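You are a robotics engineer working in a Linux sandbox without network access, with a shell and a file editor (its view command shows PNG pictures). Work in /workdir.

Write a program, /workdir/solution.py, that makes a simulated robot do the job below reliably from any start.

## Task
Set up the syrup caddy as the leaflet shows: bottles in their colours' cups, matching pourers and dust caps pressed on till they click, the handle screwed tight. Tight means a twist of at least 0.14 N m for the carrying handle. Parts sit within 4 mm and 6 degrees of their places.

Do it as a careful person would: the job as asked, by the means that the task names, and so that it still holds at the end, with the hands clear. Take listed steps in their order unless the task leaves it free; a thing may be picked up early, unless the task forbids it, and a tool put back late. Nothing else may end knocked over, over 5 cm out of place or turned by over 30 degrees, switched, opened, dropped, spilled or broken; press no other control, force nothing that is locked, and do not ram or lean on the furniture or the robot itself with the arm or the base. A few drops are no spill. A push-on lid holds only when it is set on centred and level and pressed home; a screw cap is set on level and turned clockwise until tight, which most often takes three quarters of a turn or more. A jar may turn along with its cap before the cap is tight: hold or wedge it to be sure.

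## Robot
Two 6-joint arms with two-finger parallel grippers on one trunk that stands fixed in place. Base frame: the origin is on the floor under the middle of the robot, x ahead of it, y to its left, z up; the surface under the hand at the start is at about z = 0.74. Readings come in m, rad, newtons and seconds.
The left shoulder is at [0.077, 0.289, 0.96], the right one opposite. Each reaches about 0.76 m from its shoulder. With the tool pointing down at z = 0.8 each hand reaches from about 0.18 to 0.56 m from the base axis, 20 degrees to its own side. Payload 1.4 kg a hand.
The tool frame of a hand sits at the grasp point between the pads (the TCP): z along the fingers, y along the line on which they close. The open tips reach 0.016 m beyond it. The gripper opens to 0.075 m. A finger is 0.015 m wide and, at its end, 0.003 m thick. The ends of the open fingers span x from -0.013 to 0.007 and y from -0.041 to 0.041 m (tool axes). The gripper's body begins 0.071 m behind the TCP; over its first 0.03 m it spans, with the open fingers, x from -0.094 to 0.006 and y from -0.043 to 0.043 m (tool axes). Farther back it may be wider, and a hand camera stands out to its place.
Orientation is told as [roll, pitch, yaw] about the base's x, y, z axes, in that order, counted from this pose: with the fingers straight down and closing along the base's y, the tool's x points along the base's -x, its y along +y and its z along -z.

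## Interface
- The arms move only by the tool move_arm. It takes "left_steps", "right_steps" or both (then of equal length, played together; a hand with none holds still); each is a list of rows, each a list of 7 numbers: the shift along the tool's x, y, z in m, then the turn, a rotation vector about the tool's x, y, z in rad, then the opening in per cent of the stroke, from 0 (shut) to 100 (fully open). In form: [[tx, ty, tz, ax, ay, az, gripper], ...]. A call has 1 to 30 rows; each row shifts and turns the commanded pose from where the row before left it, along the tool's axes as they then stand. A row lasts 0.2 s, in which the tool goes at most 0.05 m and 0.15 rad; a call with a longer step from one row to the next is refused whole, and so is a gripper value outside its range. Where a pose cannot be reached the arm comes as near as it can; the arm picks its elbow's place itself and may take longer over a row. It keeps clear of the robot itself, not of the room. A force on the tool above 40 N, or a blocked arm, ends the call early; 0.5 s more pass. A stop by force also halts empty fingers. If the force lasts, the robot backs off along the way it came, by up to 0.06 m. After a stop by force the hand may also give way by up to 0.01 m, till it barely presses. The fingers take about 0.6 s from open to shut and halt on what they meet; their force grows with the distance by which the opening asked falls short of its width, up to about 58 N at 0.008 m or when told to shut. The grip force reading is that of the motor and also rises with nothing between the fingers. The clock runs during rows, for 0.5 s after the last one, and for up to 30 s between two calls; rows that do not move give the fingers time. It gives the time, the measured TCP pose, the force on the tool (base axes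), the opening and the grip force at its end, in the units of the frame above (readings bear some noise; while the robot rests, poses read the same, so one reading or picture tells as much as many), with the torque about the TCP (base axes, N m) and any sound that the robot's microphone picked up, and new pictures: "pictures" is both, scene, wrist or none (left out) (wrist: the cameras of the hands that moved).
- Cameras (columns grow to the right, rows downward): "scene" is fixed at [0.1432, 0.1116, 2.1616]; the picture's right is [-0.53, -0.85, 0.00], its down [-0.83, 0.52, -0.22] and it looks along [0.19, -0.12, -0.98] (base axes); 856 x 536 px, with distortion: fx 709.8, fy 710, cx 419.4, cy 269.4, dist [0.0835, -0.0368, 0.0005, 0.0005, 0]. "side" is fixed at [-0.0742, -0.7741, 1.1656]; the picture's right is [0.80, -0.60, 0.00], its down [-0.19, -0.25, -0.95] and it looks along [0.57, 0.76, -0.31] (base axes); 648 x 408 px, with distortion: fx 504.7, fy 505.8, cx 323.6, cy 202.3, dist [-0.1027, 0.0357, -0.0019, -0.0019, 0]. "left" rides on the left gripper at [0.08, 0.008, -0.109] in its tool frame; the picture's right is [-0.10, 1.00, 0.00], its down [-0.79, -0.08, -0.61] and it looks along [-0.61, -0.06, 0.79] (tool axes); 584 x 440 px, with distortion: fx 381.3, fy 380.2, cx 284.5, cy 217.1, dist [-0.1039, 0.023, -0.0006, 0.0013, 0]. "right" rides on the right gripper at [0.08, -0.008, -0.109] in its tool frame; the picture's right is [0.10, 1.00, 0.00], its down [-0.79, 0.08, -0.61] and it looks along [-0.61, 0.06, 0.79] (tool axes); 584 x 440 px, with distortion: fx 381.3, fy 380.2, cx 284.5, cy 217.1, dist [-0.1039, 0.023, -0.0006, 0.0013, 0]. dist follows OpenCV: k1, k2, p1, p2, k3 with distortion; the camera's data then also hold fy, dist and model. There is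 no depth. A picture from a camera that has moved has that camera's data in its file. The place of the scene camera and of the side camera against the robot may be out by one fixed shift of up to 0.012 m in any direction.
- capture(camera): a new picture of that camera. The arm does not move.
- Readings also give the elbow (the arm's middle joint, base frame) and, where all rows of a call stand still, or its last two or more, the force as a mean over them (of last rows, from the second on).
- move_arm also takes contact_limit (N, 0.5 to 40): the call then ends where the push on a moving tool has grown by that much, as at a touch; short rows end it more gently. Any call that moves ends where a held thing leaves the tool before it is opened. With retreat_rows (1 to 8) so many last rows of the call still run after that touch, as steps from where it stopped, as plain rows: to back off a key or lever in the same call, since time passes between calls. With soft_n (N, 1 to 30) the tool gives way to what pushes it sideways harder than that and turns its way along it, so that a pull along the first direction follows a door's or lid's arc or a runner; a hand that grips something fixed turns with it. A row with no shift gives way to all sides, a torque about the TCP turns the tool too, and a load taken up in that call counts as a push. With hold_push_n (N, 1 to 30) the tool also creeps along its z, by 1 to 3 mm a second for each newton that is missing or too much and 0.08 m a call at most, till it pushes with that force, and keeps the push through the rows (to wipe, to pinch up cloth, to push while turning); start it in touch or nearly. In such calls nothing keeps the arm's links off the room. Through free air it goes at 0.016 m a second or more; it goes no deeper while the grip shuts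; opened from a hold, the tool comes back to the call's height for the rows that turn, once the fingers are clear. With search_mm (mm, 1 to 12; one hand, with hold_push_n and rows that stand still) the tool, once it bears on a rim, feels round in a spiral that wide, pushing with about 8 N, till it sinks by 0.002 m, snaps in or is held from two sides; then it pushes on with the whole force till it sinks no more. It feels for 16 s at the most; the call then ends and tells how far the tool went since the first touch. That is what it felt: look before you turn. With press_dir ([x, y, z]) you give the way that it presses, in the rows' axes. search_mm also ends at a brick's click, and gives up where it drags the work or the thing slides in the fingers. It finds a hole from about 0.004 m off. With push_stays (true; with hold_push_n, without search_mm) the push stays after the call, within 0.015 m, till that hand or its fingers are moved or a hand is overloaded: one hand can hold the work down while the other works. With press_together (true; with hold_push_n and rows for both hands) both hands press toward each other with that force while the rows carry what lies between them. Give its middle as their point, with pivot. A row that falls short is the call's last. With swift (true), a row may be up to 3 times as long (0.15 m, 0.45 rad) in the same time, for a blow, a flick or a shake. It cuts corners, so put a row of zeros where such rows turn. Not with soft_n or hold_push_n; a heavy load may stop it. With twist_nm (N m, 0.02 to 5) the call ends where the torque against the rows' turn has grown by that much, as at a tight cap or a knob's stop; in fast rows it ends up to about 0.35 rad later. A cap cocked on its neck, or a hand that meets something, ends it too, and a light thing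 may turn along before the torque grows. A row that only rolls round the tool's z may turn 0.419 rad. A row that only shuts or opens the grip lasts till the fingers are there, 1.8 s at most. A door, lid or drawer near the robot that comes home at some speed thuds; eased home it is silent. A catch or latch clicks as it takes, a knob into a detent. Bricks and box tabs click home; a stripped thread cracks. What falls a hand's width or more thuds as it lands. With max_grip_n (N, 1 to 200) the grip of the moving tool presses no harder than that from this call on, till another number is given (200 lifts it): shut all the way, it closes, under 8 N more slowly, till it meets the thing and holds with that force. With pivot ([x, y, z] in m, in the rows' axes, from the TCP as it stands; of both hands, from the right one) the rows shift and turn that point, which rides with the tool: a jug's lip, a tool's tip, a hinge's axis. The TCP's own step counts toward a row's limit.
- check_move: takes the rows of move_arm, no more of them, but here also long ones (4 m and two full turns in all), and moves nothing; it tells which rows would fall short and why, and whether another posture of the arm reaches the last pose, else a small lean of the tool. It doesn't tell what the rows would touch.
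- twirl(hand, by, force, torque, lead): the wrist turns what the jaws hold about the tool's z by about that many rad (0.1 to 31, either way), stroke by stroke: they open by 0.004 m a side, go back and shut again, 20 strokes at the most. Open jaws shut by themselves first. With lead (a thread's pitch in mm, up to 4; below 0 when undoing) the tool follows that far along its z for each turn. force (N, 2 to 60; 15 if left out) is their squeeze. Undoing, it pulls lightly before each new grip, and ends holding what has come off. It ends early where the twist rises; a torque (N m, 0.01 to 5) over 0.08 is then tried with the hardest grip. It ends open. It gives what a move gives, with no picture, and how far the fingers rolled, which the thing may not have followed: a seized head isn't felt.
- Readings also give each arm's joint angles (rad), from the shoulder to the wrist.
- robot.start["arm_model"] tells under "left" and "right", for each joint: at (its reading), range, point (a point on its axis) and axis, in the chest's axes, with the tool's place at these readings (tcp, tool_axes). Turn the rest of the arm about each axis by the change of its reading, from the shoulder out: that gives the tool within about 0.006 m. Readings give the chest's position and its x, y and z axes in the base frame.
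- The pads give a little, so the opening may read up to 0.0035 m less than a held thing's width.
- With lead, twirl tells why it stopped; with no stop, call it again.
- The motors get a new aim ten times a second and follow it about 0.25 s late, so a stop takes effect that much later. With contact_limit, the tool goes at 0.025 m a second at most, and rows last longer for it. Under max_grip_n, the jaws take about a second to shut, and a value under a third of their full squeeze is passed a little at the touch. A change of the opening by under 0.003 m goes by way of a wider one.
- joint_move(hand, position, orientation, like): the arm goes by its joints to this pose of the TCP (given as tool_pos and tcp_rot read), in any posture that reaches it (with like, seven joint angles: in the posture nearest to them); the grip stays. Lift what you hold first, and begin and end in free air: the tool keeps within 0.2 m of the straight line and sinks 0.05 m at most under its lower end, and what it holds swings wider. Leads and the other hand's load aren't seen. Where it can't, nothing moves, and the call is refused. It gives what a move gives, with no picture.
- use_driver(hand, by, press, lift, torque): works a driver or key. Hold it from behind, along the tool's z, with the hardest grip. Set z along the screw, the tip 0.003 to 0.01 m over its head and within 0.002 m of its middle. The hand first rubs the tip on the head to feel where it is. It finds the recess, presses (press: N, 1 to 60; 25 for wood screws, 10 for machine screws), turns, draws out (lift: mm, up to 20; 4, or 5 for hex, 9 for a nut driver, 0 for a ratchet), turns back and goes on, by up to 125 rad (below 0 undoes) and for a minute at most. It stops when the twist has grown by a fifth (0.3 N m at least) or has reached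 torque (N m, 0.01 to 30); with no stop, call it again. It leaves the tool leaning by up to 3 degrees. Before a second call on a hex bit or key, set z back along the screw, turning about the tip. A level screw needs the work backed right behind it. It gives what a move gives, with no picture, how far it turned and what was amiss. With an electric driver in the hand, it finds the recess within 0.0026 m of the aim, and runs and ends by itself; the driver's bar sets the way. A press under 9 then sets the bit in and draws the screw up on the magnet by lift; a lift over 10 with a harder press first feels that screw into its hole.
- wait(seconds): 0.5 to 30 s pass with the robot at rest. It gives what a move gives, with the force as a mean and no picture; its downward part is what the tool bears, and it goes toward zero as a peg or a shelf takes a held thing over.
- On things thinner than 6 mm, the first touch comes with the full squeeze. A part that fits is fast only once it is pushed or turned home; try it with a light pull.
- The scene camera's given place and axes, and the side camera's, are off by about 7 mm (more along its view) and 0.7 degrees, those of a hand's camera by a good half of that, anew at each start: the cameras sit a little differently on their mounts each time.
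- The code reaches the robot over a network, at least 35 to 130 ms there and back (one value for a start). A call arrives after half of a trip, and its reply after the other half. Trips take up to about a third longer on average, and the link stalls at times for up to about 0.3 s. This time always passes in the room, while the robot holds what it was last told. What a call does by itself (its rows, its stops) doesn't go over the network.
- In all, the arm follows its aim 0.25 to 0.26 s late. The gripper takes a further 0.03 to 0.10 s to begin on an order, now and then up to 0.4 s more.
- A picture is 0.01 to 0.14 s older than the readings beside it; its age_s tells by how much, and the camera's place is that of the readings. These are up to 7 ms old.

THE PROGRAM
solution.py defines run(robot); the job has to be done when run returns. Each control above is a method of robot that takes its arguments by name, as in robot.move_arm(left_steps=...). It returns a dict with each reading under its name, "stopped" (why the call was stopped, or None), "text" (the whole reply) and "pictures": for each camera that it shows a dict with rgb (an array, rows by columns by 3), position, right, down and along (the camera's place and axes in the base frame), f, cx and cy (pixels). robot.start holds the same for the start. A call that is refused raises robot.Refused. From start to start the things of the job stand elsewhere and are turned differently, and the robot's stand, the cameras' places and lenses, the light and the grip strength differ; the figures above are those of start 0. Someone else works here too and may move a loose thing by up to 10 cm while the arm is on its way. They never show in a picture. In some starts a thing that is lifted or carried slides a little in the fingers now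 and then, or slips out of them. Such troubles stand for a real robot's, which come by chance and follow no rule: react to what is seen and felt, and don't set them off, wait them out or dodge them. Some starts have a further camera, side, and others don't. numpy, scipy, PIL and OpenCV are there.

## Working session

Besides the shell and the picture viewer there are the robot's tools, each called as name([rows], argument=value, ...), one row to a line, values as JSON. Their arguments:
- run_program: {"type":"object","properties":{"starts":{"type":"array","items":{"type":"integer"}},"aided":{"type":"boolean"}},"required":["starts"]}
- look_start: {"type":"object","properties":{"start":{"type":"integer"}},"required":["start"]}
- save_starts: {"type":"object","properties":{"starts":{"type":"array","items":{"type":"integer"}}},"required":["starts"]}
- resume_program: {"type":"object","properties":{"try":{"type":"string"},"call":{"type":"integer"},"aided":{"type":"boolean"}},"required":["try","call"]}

Start 0 reads:
time_s: 0.0
left_tool_pos: [0.3162, 0.1074, 0.9643]
left_tcp_rot: [-0.007, 0.0, -0.005]
left_ft_force: [-0.2, 0.1, -0.4]
left_torque: [-0.03, -0.02, 0.0]
left_opening: 0.075
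left_gripper_force: 0.1
left_joint angles: [0.567, 0.321, 0.0, 1.513, 1.304, 1.566, 0.564]
left_elbow: [0.1443, 0.243, 1.2104]
right_tool_pos: [0.2405, -0.4849, 1.0259]
right_tcp_rot: [-0.007, 0.002, -0.007]
right_ft_force: [0.0, 0.5, -0.1]
right_torque: [0.02, 0.01, 0.0]
right_opening: 0.0752
right_gripper_force: 0.0
right_joint angles: [-0.686, 0.082, 0.0, 1.559, 1.497, 1.578, -0.681]
right_elbow: [0.0916, -0.3259, 1.2212]
chest position: [-0.0001, 0.0001, 0.96]
chest axes: [[1.0, -0.0004, 0.0], [0.0004, 1.0, 0.0], [0.0, 0.0, 1.0]]
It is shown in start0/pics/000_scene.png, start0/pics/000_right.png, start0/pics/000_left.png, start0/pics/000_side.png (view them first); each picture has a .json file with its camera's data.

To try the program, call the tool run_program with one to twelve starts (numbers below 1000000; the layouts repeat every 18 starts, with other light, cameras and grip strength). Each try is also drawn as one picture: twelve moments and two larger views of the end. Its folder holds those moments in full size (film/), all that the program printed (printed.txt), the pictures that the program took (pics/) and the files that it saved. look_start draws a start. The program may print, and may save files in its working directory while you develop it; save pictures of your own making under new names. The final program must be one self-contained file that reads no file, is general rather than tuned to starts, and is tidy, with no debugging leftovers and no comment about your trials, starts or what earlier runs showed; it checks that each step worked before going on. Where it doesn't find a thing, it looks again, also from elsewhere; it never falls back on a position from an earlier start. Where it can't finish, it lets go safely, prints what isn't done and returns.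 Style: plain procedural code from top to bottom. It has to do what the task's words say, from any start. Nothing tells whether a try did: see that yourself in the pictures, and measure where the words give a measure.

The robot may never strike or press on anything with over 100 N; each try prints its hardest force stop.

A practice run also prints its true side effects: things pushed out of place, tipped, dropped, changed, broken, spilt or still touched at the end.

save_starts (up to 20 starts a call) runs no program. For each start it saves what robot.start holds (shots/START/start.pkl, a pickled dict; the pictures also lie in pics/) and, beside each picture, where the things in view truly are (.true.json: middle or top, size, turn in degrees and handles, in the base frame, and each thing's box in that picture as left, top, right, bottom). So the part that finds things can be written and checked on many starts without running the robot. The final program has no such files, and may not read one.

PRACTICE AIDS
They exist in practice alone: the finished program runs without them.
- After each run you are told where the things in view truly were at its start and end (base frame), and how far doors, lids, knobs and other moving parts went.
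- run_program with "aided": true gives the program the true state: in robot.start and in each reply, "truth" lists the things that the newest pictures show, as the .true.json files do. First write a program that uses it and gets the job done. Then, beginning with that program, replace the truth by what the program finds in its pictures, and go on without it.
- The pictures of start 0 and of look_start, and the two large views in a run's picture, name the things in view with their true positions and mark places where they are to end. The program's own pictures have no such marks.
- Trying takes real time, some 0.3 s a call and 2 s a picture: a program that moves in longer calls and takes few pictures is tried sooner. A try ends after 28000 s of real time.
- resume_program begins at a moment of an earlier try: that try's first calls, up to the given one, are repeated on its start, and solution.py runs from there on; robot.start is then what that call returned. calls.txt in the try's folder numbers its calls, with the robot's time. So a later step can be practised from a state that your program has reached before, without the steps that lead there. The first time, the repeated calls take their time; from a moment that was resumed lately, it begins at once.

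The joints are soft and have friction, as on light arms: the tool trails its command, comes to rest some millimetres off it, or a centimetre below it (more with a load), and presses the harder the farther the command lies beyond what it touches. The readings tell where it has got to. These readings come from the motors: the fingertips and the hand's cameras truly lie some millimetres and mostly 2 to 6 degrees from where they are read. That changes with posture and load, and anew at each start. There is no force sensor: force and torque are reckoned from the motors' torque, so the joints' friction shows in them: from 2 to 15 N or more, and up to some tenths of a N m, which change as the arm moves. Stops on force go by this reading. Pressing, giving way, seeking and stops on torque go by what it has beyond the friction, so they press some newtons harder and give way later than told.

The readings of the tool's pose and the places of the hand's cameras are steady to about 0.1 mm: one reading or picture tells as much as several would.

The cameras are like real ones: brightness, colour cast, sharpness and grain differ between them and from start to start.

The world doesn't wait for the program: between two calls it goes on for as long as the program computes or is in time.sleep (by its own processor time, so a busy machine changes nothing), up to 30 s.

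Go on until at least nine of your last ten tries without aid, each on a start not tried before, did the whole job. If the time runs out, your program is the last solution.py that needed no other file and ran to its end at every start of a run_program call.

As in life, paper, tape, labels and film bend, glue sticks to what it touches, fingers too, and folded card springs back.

```bash
cd /workdir; ls -laR . | head -50; cat start0/pics/*.json; nproc; free -g; python3 -c "import cv2, scipy, numpy; print(cv2.__version__, scipy.__version__, numpy.__version__)"
```

```text
.:
total 16
drwxr-xr-x  4 agent agent 4096 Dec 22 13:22 .
drwxr-xr-x 22 root  root  4096 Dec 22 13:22 ..
drwxr-xr-x  2 agent agent 4096 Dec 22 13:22 pics
drwxr-xr-x  3 agent agent 4096 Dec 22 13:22 start0

./pics:
total 8
drwxr-xr-x 2 agent agent 4096 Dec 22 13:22 .
drwxr-xr-x 4 agent agent 4096 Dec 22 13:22 ..

./start0:
total 12
drwxr-xr-x 3 agent agent 4096 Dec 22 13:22 .
drwxr-xr-x 4 agent agent 4096 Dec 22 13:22 ..
drwxr-xr-x 2 agent agent 4096 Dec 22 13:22 pics

./start0/pics:
total 1508
drwxr-xr-x 2 agent agent   4096 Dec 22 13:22 .
drwxr-xr-x 3 agent agent   4096 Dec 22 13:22 ..
-rw-r--r-- 1 agent agent    276 Jan  1  1970 000_left.json
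-rw-r--r-- 1 agent agent 306605 Jan  1  1970 000_left.png
-rw-r--r-- 1 agent agent    278 Jan  1  1970 000_right.json
-rw-r--r-- 1 agent agent 293055 Jan  1  1970 000_right.png
-rw-r--r-- 1 agent agent    277 Jan  1  1970 000_scene.json
-rw-r--r-- 1 agent agent 561143 Jan  1  1970 000_scene.png
-rw-r--r-- 1 agent agent    279 Jan  1  1970 000_side.json
-rw-r--r-- 1 agent agent 352748 Jan  1  1970 000_side.png
{"position": [0.2366, 0.1169, 1.0737], "right": [0.1034, 0.9946, -0.0069], "down": [0.7862, -0.0775, 0.6131], "along": [0.6092, -0.0688, -0.79], "f": 381.3, "cx": 284.5, "cy": 217.1, "fy": 380.2, "dist": [-0.1039, 0.023, -0.0006, 0.0013, 0], "model": "radial", "age_s": 0.101}{"position": [0.1606, -0.4917, 1.1348], "right": [-0.0901, 0.9959, -0.0079], "down": [0.7884, 0.0762, 0.6105], "along": [0.6086, 0.0488, -0.7919], "f": 381.3, "cx": 284.5, "cy": 217.1, "fy": 380.2, "dist": [-0.1039, 0.023, -0.0006, 0.0013, 0], "model": "radial", "age_s": 0.091}{"position": [0.1432, 0.1116, 2.1616], "right": [-0.5313, -0.8472, 0.0], "down": [-0.8266, 0.5183, -0.2194], "along": [0.1859, -0.1166, -0.9756], "f": 709.8, "cx": 419.4, "cy": 269.4, "fy": 710.0, "dist": [0.0835, -0.0368, 0.0005, 0.0005, 0], "model": "radial", "age_s": 0.087}{"position": [-0.0742, -0.7741, 1.1656], "right": [0.7965, -0.6046, 0.0], "down": [-0.1883, -0.2481, -0.9503], "along": [0.5745, 0.7569, -0.3115], "f": 504.7, "cx": 323.6, "cy": 202.3, "fy": 505.8, "dist": [-0.1027, 0.0357, -0.0019, -0.0019, 0], "model": "radial", "age_s": 0.09}2
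               total        used        free      shared  buff/cache   available
Mem:               3           0           3           0           0           3
Swap:              0           0           0
4.12.0 1.16.1 2.3.5
```

View /workdir/start0/pics/000_scene.png

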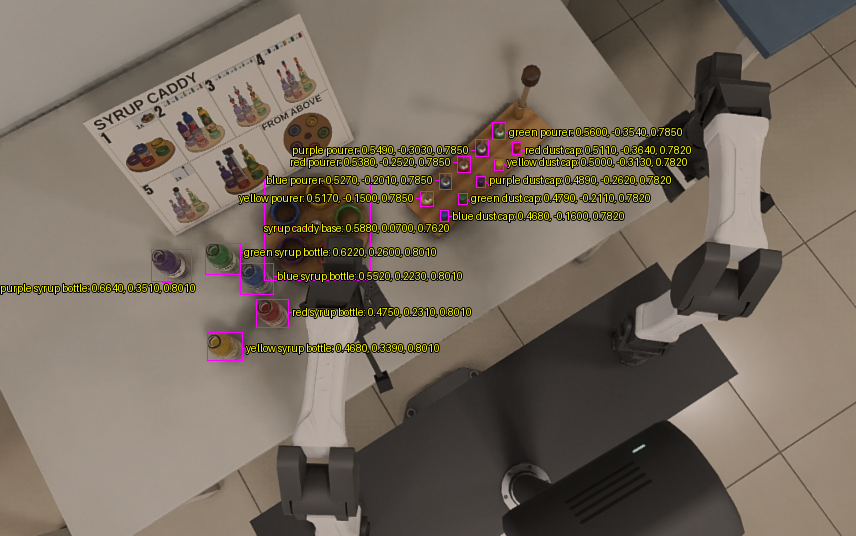

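View /workdir/start0/pics/000_right.png

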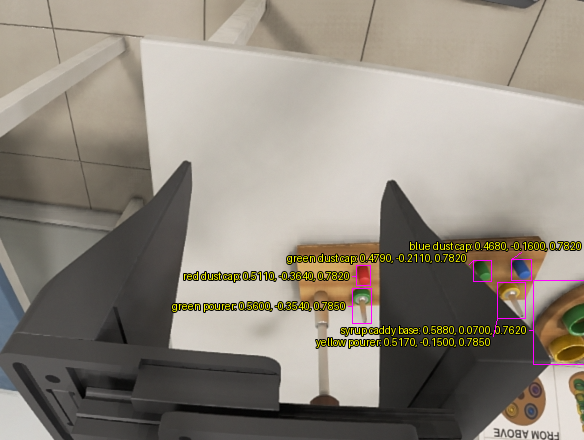

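View /workdir/start0/pics/000_left.png

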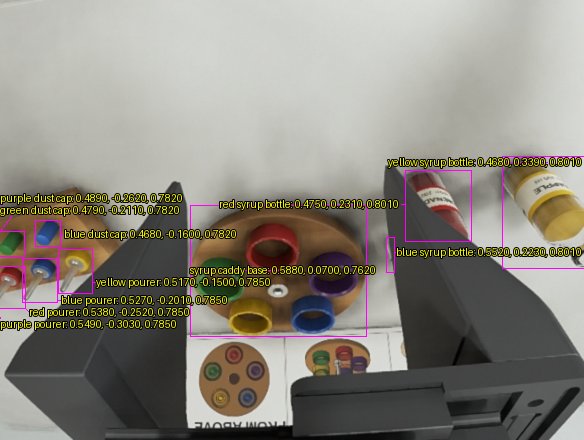

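View /workdir/start0/pics/000_side.png

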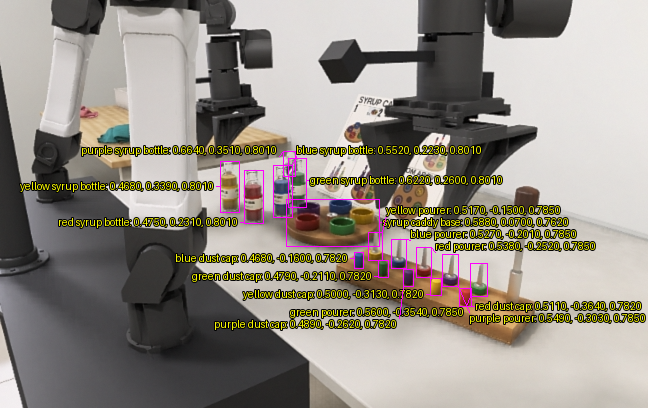

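save_starts(starts=[0,1,2,3,4,5,6,7,8,9,10,11,12,13,14,15,16,17])

```text
shots/0: start.pkl, pics/000_scene.true.json, pics/000_right.true.json, pics/000_left.true.json, pics/000_side.true.json
shots/1: start.pkl, pics/000_scene.true.json, pics/000_right.true.json, pics/000_left.true.json, pics/000_side.true.json
shots/2: start.pkl, pics/000_scene.true.json, pics/000_right.true.json, pics/000_left.true.json, pics/000_side.true.json
shots/3: start.pkl, pics/000_scene.true.json, pics/000_right.true.json, pics/000_left.true.json, pics/000_side.true.json
shots/4: start.pkl, pics/000_scene.true.json, pics/000_right.true.json, pics/000_left.true.json, pics/000_side.true.json
shots/5: start.pkl, pics/000_scene.true.json, pics/000_right.true.json, pics/000_left.true.json, pics/000_side.true.json
shots/6: start.pkl, pics/000_scene.true.json, pics/000_right.true.json, pics/000_left.true.json, pics/000_side.true.json
shots/7: start.pkl, pics/000_scene.true.json, pics/000_right.true.json, pics/000_left.true.json, pics/000_side.true.json
shots/8: start.pkl, pics/000_scene.true.json, pics/000_right.true.json, pics/000_left.true.json, pics/000_side.true.json
shots/9: start.pkl, pics/000_scene.true.json, pics/000_right.true.json, pics/000_left.true.json, pics/000_side.true.json
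shots/10: start.pkl, pics/000_scene.true.json, pics/000_right.true.json, pics/000_left.true.json, pics/000_side.true.json
shots/11: start.pkl, pics/000_scene.true.json, pics/000_right.true.json, pics/000_left.true.json, pics/000_side.true.json
shots/12: start.pkl, pics/000_scene.true.json, pics/000_right.true.json, pics/000_left.true.json, pics/000_side.true.json
shots/13: start.pkl, pics/000_scene.true.json, pics/000_right.true.json, pics/000_left.true.json, pics/000_side.true.json
shots/14: start.pkl, pics/000_scene.true.json, pics/000_right.true.json, pics/000_left.true.json, pics/000_side.true.json
shots/15: start.pkl, pics/000_scene.true.json, pics/000_right.true.json, pics/000_left.true.json, pics/000_side.true.json
shots/16: start.pkl, pics/000_scene.true.json, pics/000_right.true.json, pics/000_left.true.json, pics/000_side.true.json
shots/17: start.pkl, pics/000_scene.true.json, pics/000_right.true.json, pics/000_left.true.json, pics/000_side.true.json
```

```bash
cd /workdir; ls shots/0/pics; cat shots/0/pics/000_scene.true.json; echo; python3 -c "
import pickle
s=pickle.load(open('shots/0/start.pkl','rb'))
for k,v in s.items():
    if k=='pictures':
        for c,p in v.items(): print(c,{a:(b if a!='rgb' else b.shape) for a,b in p.items()})
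    else: print(k,repr(v))
"
```

```text
000_left.json
000_left.png
000_left.true.json
000_right.json
000_right.png
000_right.true.json
000_scene.json
000_scene.png
000_scene.true.json
000_side.json
000_side.png
000_side.true.json
{"time_s": 0.0, "things": [{"name": "syrup caddy base", "centre": [0.588, 0.07, 0.762], "size": [0.212, 0.212, 0.044], "yaw": -91.0, "tilt": 0, "foot_top_z": [0.74, 0.784], "box": [264, 179, 370, 280]}, {"name": "red syrup bottle", "centre": [0.475, 0.231, 0.801], "size": [0.044, 0.044, 0.122], "yaw": -84.0, "tilt": 0, "foot_top_z": [0.74, 0.862], "box": [256, 299, 288, 327]}, {"name": "green syrup bottle", "centre": [0.622, 0.26, 0.801], "size": [0.044, 0.044, 0.122], "yaw": -94.0, "tilt": 0, "foot_top_z": [0.74, 0.862], "box": [205, 243, 240, 274]}, {"name": "yellow syrup bottle", "centre": [0.468, 0.339, 0.801], "size": [0.044, 0.044, 0.122], "yaw": -102.0, "tilt": 0, "foot_top_z": [0.74, 0.862], "box": [207, 332, 242, 360]}, {"name": "blue syrup bottle", "centre": [0.552, 0.223, 0.801], "size": [0.044, 0.044, 0.122], "yaw": -91.0, "tilt": 0, "foot_top_z": [0.74, 0.862], "box": [240, 263, 273, 294]}, {"name": "purple syrup bottle", "centre": [0.664, 0.351, 0.801], "size": [0.044, 0.044, 0.122], "yaw": -118.0, "tilt": 0, "foot_top_z": [0.74, 0.862], "box": [151, 249, 191, 281]}, {"name": "red pourer", "centre": [0.538, -0.252, 0.785], "size": [0.026, 0.026, 0.07], "yaw": -78.0, "tilt": 0, "foot_top_z": [0.75, 0.82], "box": [457, 156, 470, 172]}, {"name": "red dust cap", "centre": [0.511, -0.364, 0.782], "size": [0.016, 0.016, 0.025], "yaw": -78.0, "tilt": 0, "foot_top_z": [0.77, 0.795], "box": [512, 142, 521, 154]}, {"name": "green pourer", "centre": [0.56, -0.354, 0.785], "size": [0.026, 0.026, 0.07], "yaw": -78.0, "tilt": 0, "foot_top_z":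 [0.75, 0.82], "box": [492, 122, 505, 139]}, {"name": "green dust cap", "centre": [0.479, -0.211, 0.782], "size": [0.016, 0.016, 0.025], "yaw": -78.0, "tilt": 0, "foot_top_z": [0.77, 0.795], "box": [458, 193, 467, 204]}, {"name": "yellow pourer", "centre": [0.517, -0.15, 0.785], "size": [0.026, 0.026, 0.07], "yaw": -78.0, "tilt": 0, "foot_top_z": [0.75, 0.82], "box": [420, 191, 433, 206]}, {"name": "yellow dust cap", "centre": [0.5, -0.313, 0.782], "size": [0.016, 0.016, 0.025], "yaw": -78.0, "tilt": 0, "foot_top_z": [0.77, 0.795], "box": [494, 159, 503, 170]}, {"name": "blue pourer", "centre": [0.527, -0.201, 0.785], "size": [0.026, 0.026, 0.07], "yaw": -78.0, "tilt": 0, "foot_top_z": [0.75, 0.82], "box": [439, 173, 451, 189]}, {"name": "blue dust cap", "centre": [0.468, -0.16, 0.782], "size": [0.016, 0.016, 0.025], "yaw": -78.0, "tilt": 0, "foot_top_z": [0.77, 0.795], "box": [440, 210, 448, 221]}, {"name": "purple pourer", "centre": [0.549, -0.303, 0.785], "size": [0.026, 0.026, 0.07], "yaw": -78.0, "tilt": 0, "foot_top_z": [0.75, 0.82], "box": [475, 139, 488, 156]}, {"name": "purple dust cap", "centre": [0.489, -0.262, 0.782], "size": [0.016, 0.016, 0.025], "yaw": -78.0, "tilt": 0, "foot_top_z": [0.77, 0.795], "box": [476, 176, 485, 187]}]}
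stopped None
text 'time_s: 0.0\nleft_tool_pos: [0.3162, 0.1074, 0.9643]\nleft_tcp_rot: [-0.007, 0.0, -0.005]\nleft_ft_force: [-0.2, 0.1, -0.4]\nleft_torque: [-0.03, -0.02, 0.0]\nleft_opening: 0.075\nleft_gripper_force: 0.1\nleft_joint angles: [0.567, 0.321, 0.0, 1.513, 1.304, 1.566, 0.564]\nleft_elbow: [0.1443, 0.243, 1.2104]\nright_tool_pos: [0.2405, -0.4849, 1.0259]\nright_tcp_rot: [-0.007, 0.002, -0.007]\nright_ft_force: [0.0, 0.5, -0.1]\nright_torque: [0.02, 0.01, 0.0]\nright_opening: 0.0752\nright_gripper_force: 0.0\nright_joint angles: [-0.686, 0.082, 0.0, 1.559, 1.497, 1.578, -0.681]\nright_elbow: [0.0916, -0.3259, 1.2212]\nchest position: [-0.0001, 0.0001, 0.96]\nchest axes: [[1.0, -0.0004, 0.0], [0.0004, 1.0, 0.0], [0.0, 0.0, 1.0]]'
time_s 0.0
left_tool_pos [0.3162, 0.1074, 0.9643]
left_tcp_rot [-0.007, 0.0, -0.005]
left_ft_force [-0.2, 0.1, -0.4]
left_torque [-0.03, -0.02, 0.0]
left_opening 0.075
left_gripper_force 0.1
left_joint angles [0.567, 0.321, 0.0, 1.513, 1.304, 1.566, 0.564]
left_elbow [0.1443, 0.243, 1.2104]
right_tool_pos [0.2405, -0.4849, 1.0259]
right_tcp_rot [-0.007, 0.002, -0.007]
right_ft_force [0.0, 0.5, -0.1]
right_torque [0.02, 0.01, 0.0]
right_opening 0.0752
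right_gripper_force 0.0
right_joint angles [-0.686, 0.082, 0.0, 1.559, 1.497, 1.578, -0.681]
right_elbow [0.0916, -0.3259, 1.2212]
chest position [-0.0001, 0.0001, 0.96]
chest axes [[1.0, -0.0004, 0.0], [0.0004, 1.0, 0.0], [0.0, 0.0, 1.0]]
scene {'position': array([0.1432, 0.1116, 2.1616]), 'right': array([-0.5313, -0.8472,  0.    ]), 'down': array([-0.8266,  0.5183, -0.2194]), 'along': array([ 0.1859, -0.1166, -0.9756]), 'f': 709.8, 'cx': 419.4, 'cy': 269.4, 'fy': 710.0, 'dist': array([ 0.0835, -0.0368,  0.0005,  0.0005,  0.    ]), 'model': 'radial', 'age_s': 0.087, 'rgb': (536, 856, 3)}
right {'position': array([ 0.1606, -0.4917,  1.1348]), 'right': array([-0.0901,  0.9959, -0.0079]), 'down': array([0.7884, 0.0762, 0.6105]), 'along': array([ 0.6086,  0.0488, -0.7919]), 'f': 381.3, 'cx': 284.5, 'cy': 217.1, 'fy': 380.2, 'dist': array([-0.1039,  0.023 , -0.0006,  0.0013,  0.    ]), 'model': 'radial', 'age_s': 0.091, 'rgb': (440, 584, 3)}
left {'position': array([0.2366, 0.1169, 1.0737]), 'right': array([ 0.1034,  0.9946, -0.0069]), 'down': array([ 0.7862, -0.0775,  0.6131]), 'along': array([ 0.6092, -0.0688, -0.79  ]), 'f': 381.3, 'cx': 284.5, 'cy': 217.1, 'fy': 380.2, 'dist': array([-0.1039,  0.023 , -0.0006,  0.0013,  0.    ]), 'model': 'radial', 'age_s': 0.101, 'rgb': (440, 584, 3)}
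side {'position': array([-0.0742, -0.7741,  1.1656]), 'right': array([ 0.7965, -0.6046,  0.    ]), 'down': array([-0.1883, -0.2481, -0.9503]), 'along': array([ 0.5745,  0.7569, -0.3115]), 'f': 504.7, 'cx': 323.6, 'cy': 202.3, 'fy': 505.8, 'dist': array([-0.1027,  0.0357, -0.0019, -0.0019,  0.    ]), 'model': 'radial', 'age_s': 0.09, 'rgb': (408, 648, 3)}
arm_model {'left': {'at': [0.56776, 0.32149, 0.0, 1.5125, 1.30359, 1.56591, 0.56339], 'range': [[-2.58309, 3.01942], [-1.53589, 2.05949], [0.0, 0.0], [0.03491, 3.05433], [-1.53589, 1.53589], [0.03491, 3.10669], [-2.05949, 2.05949]], 'point': [[0.06, 0.3, -0.0409], [0.0768, 0.2892, 0.0], [0.0768, 0.2892, 0.0], [0.1472, 0.2444, 0.2505], [0.3598, 0.1087, 0.2447], [0.3934, 0.0874, 0.1708], [0.3601, 0.1084, 0.1354]], 'axis': [[0.0, 0.0, -1.0], [0.5378, 0.8431, 0.0], [0.0, 0.0, 0.0], [0.5378, 0.8431, 0.0], [0.5378, 0.8431, 0.0], [0.8431, -0.5378, 0.0041], [-0.0008, 0.0063, 1.0]], 'slides': [False, False, False, False, False, False, False], 'tcp': [0.3162, 0.1078, 0.0043], 'tool_axes': [[-1.0, 0.0045, -0.0008], [0.0045, 1.0, -0.0063], [0.0008, -0.0063, -1.0]]}, 'right': {'at': [-0.68626, 0.08151, 0.0, 1.55806, 1.49819, 1.57725, -0.68033], 'range': [[-2.58309, 3.01942], [-1.53589, 2.05949], [0.0, 0.0], [0.03491, 3.05433], [-1.53589, 1.53589], [0.03491, 3.10669], [-2.05949, 2.05949]], 'point': [[0.06, -0.3, -0.0409], [0.0755, -0.3127, 0.0], [0.0755, -0.3127, 0.0], [0.0921, -0.3263, 0.2631], [0.2844, -0.4838, 0.3061], [0.3152, -0.509, 0.2323], [0.2846, -0.4842, 0.1968]], 'axis': [[0.0, 0.0, 1.0], [0.6336, 0.7736, 0.0], [0.0, 0.0, 0.0], [0.6336, 0.7736, 0.0], [0.6336, 0.7736, 0.0], [-0.7736, 0.6336, -0.0038], [-0.0011, -0.0074, -1.0]], 'slides': [False, False, False, False, False, False, False], 'tcp': [0.2404, -0.4849, 0.0659], 'tool_axes':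 [[-1.0, 0.006, 0.0011], [0.006, 1.0, -0.0074], [-0.0011, -0.0074, -1.0]]}}
```

```bash
cd /workdir; mkdir -p v; python3 -c "
import cv2,numpy as np
for g in range(3):
    ims=[]
    for i in range(g*6,g*6+6):
        im=cv2.imread(f'shots/{i}/pics/000_scene.png'); print(i,im.shape)
        im=cv2.resize(im,(856,536)); cv2.putText(im,str(i),(10,30),0,1,(0,255,255),2); ims.append(im)
    cv2.imwrite(f'v/scenes{g}.png',np.vstack([np.hstack(ims[k:k+2]) for k in (0,2,4)]))
"
```

```text
0 (536, 856, 3)
1 (536, 856, 3)
2 (536, 856, 3)
3 (536, 856, 3)
4 (536, 856, 3)
5 (536, 856, 3)
6 (536, 856, 3)
7 (536, 856, 3)
8 (536, 856, 3)
9 (536, 856, 3)
10 (536, 856, 3)
11 (536, 856, 3)
12 (536, 856, 3)
13 (536, 856, 3)
14 (536, 856, 3)
15 (536, 856, 3)
16 (536, 856, 3)
17 (536, 856, 3)
```

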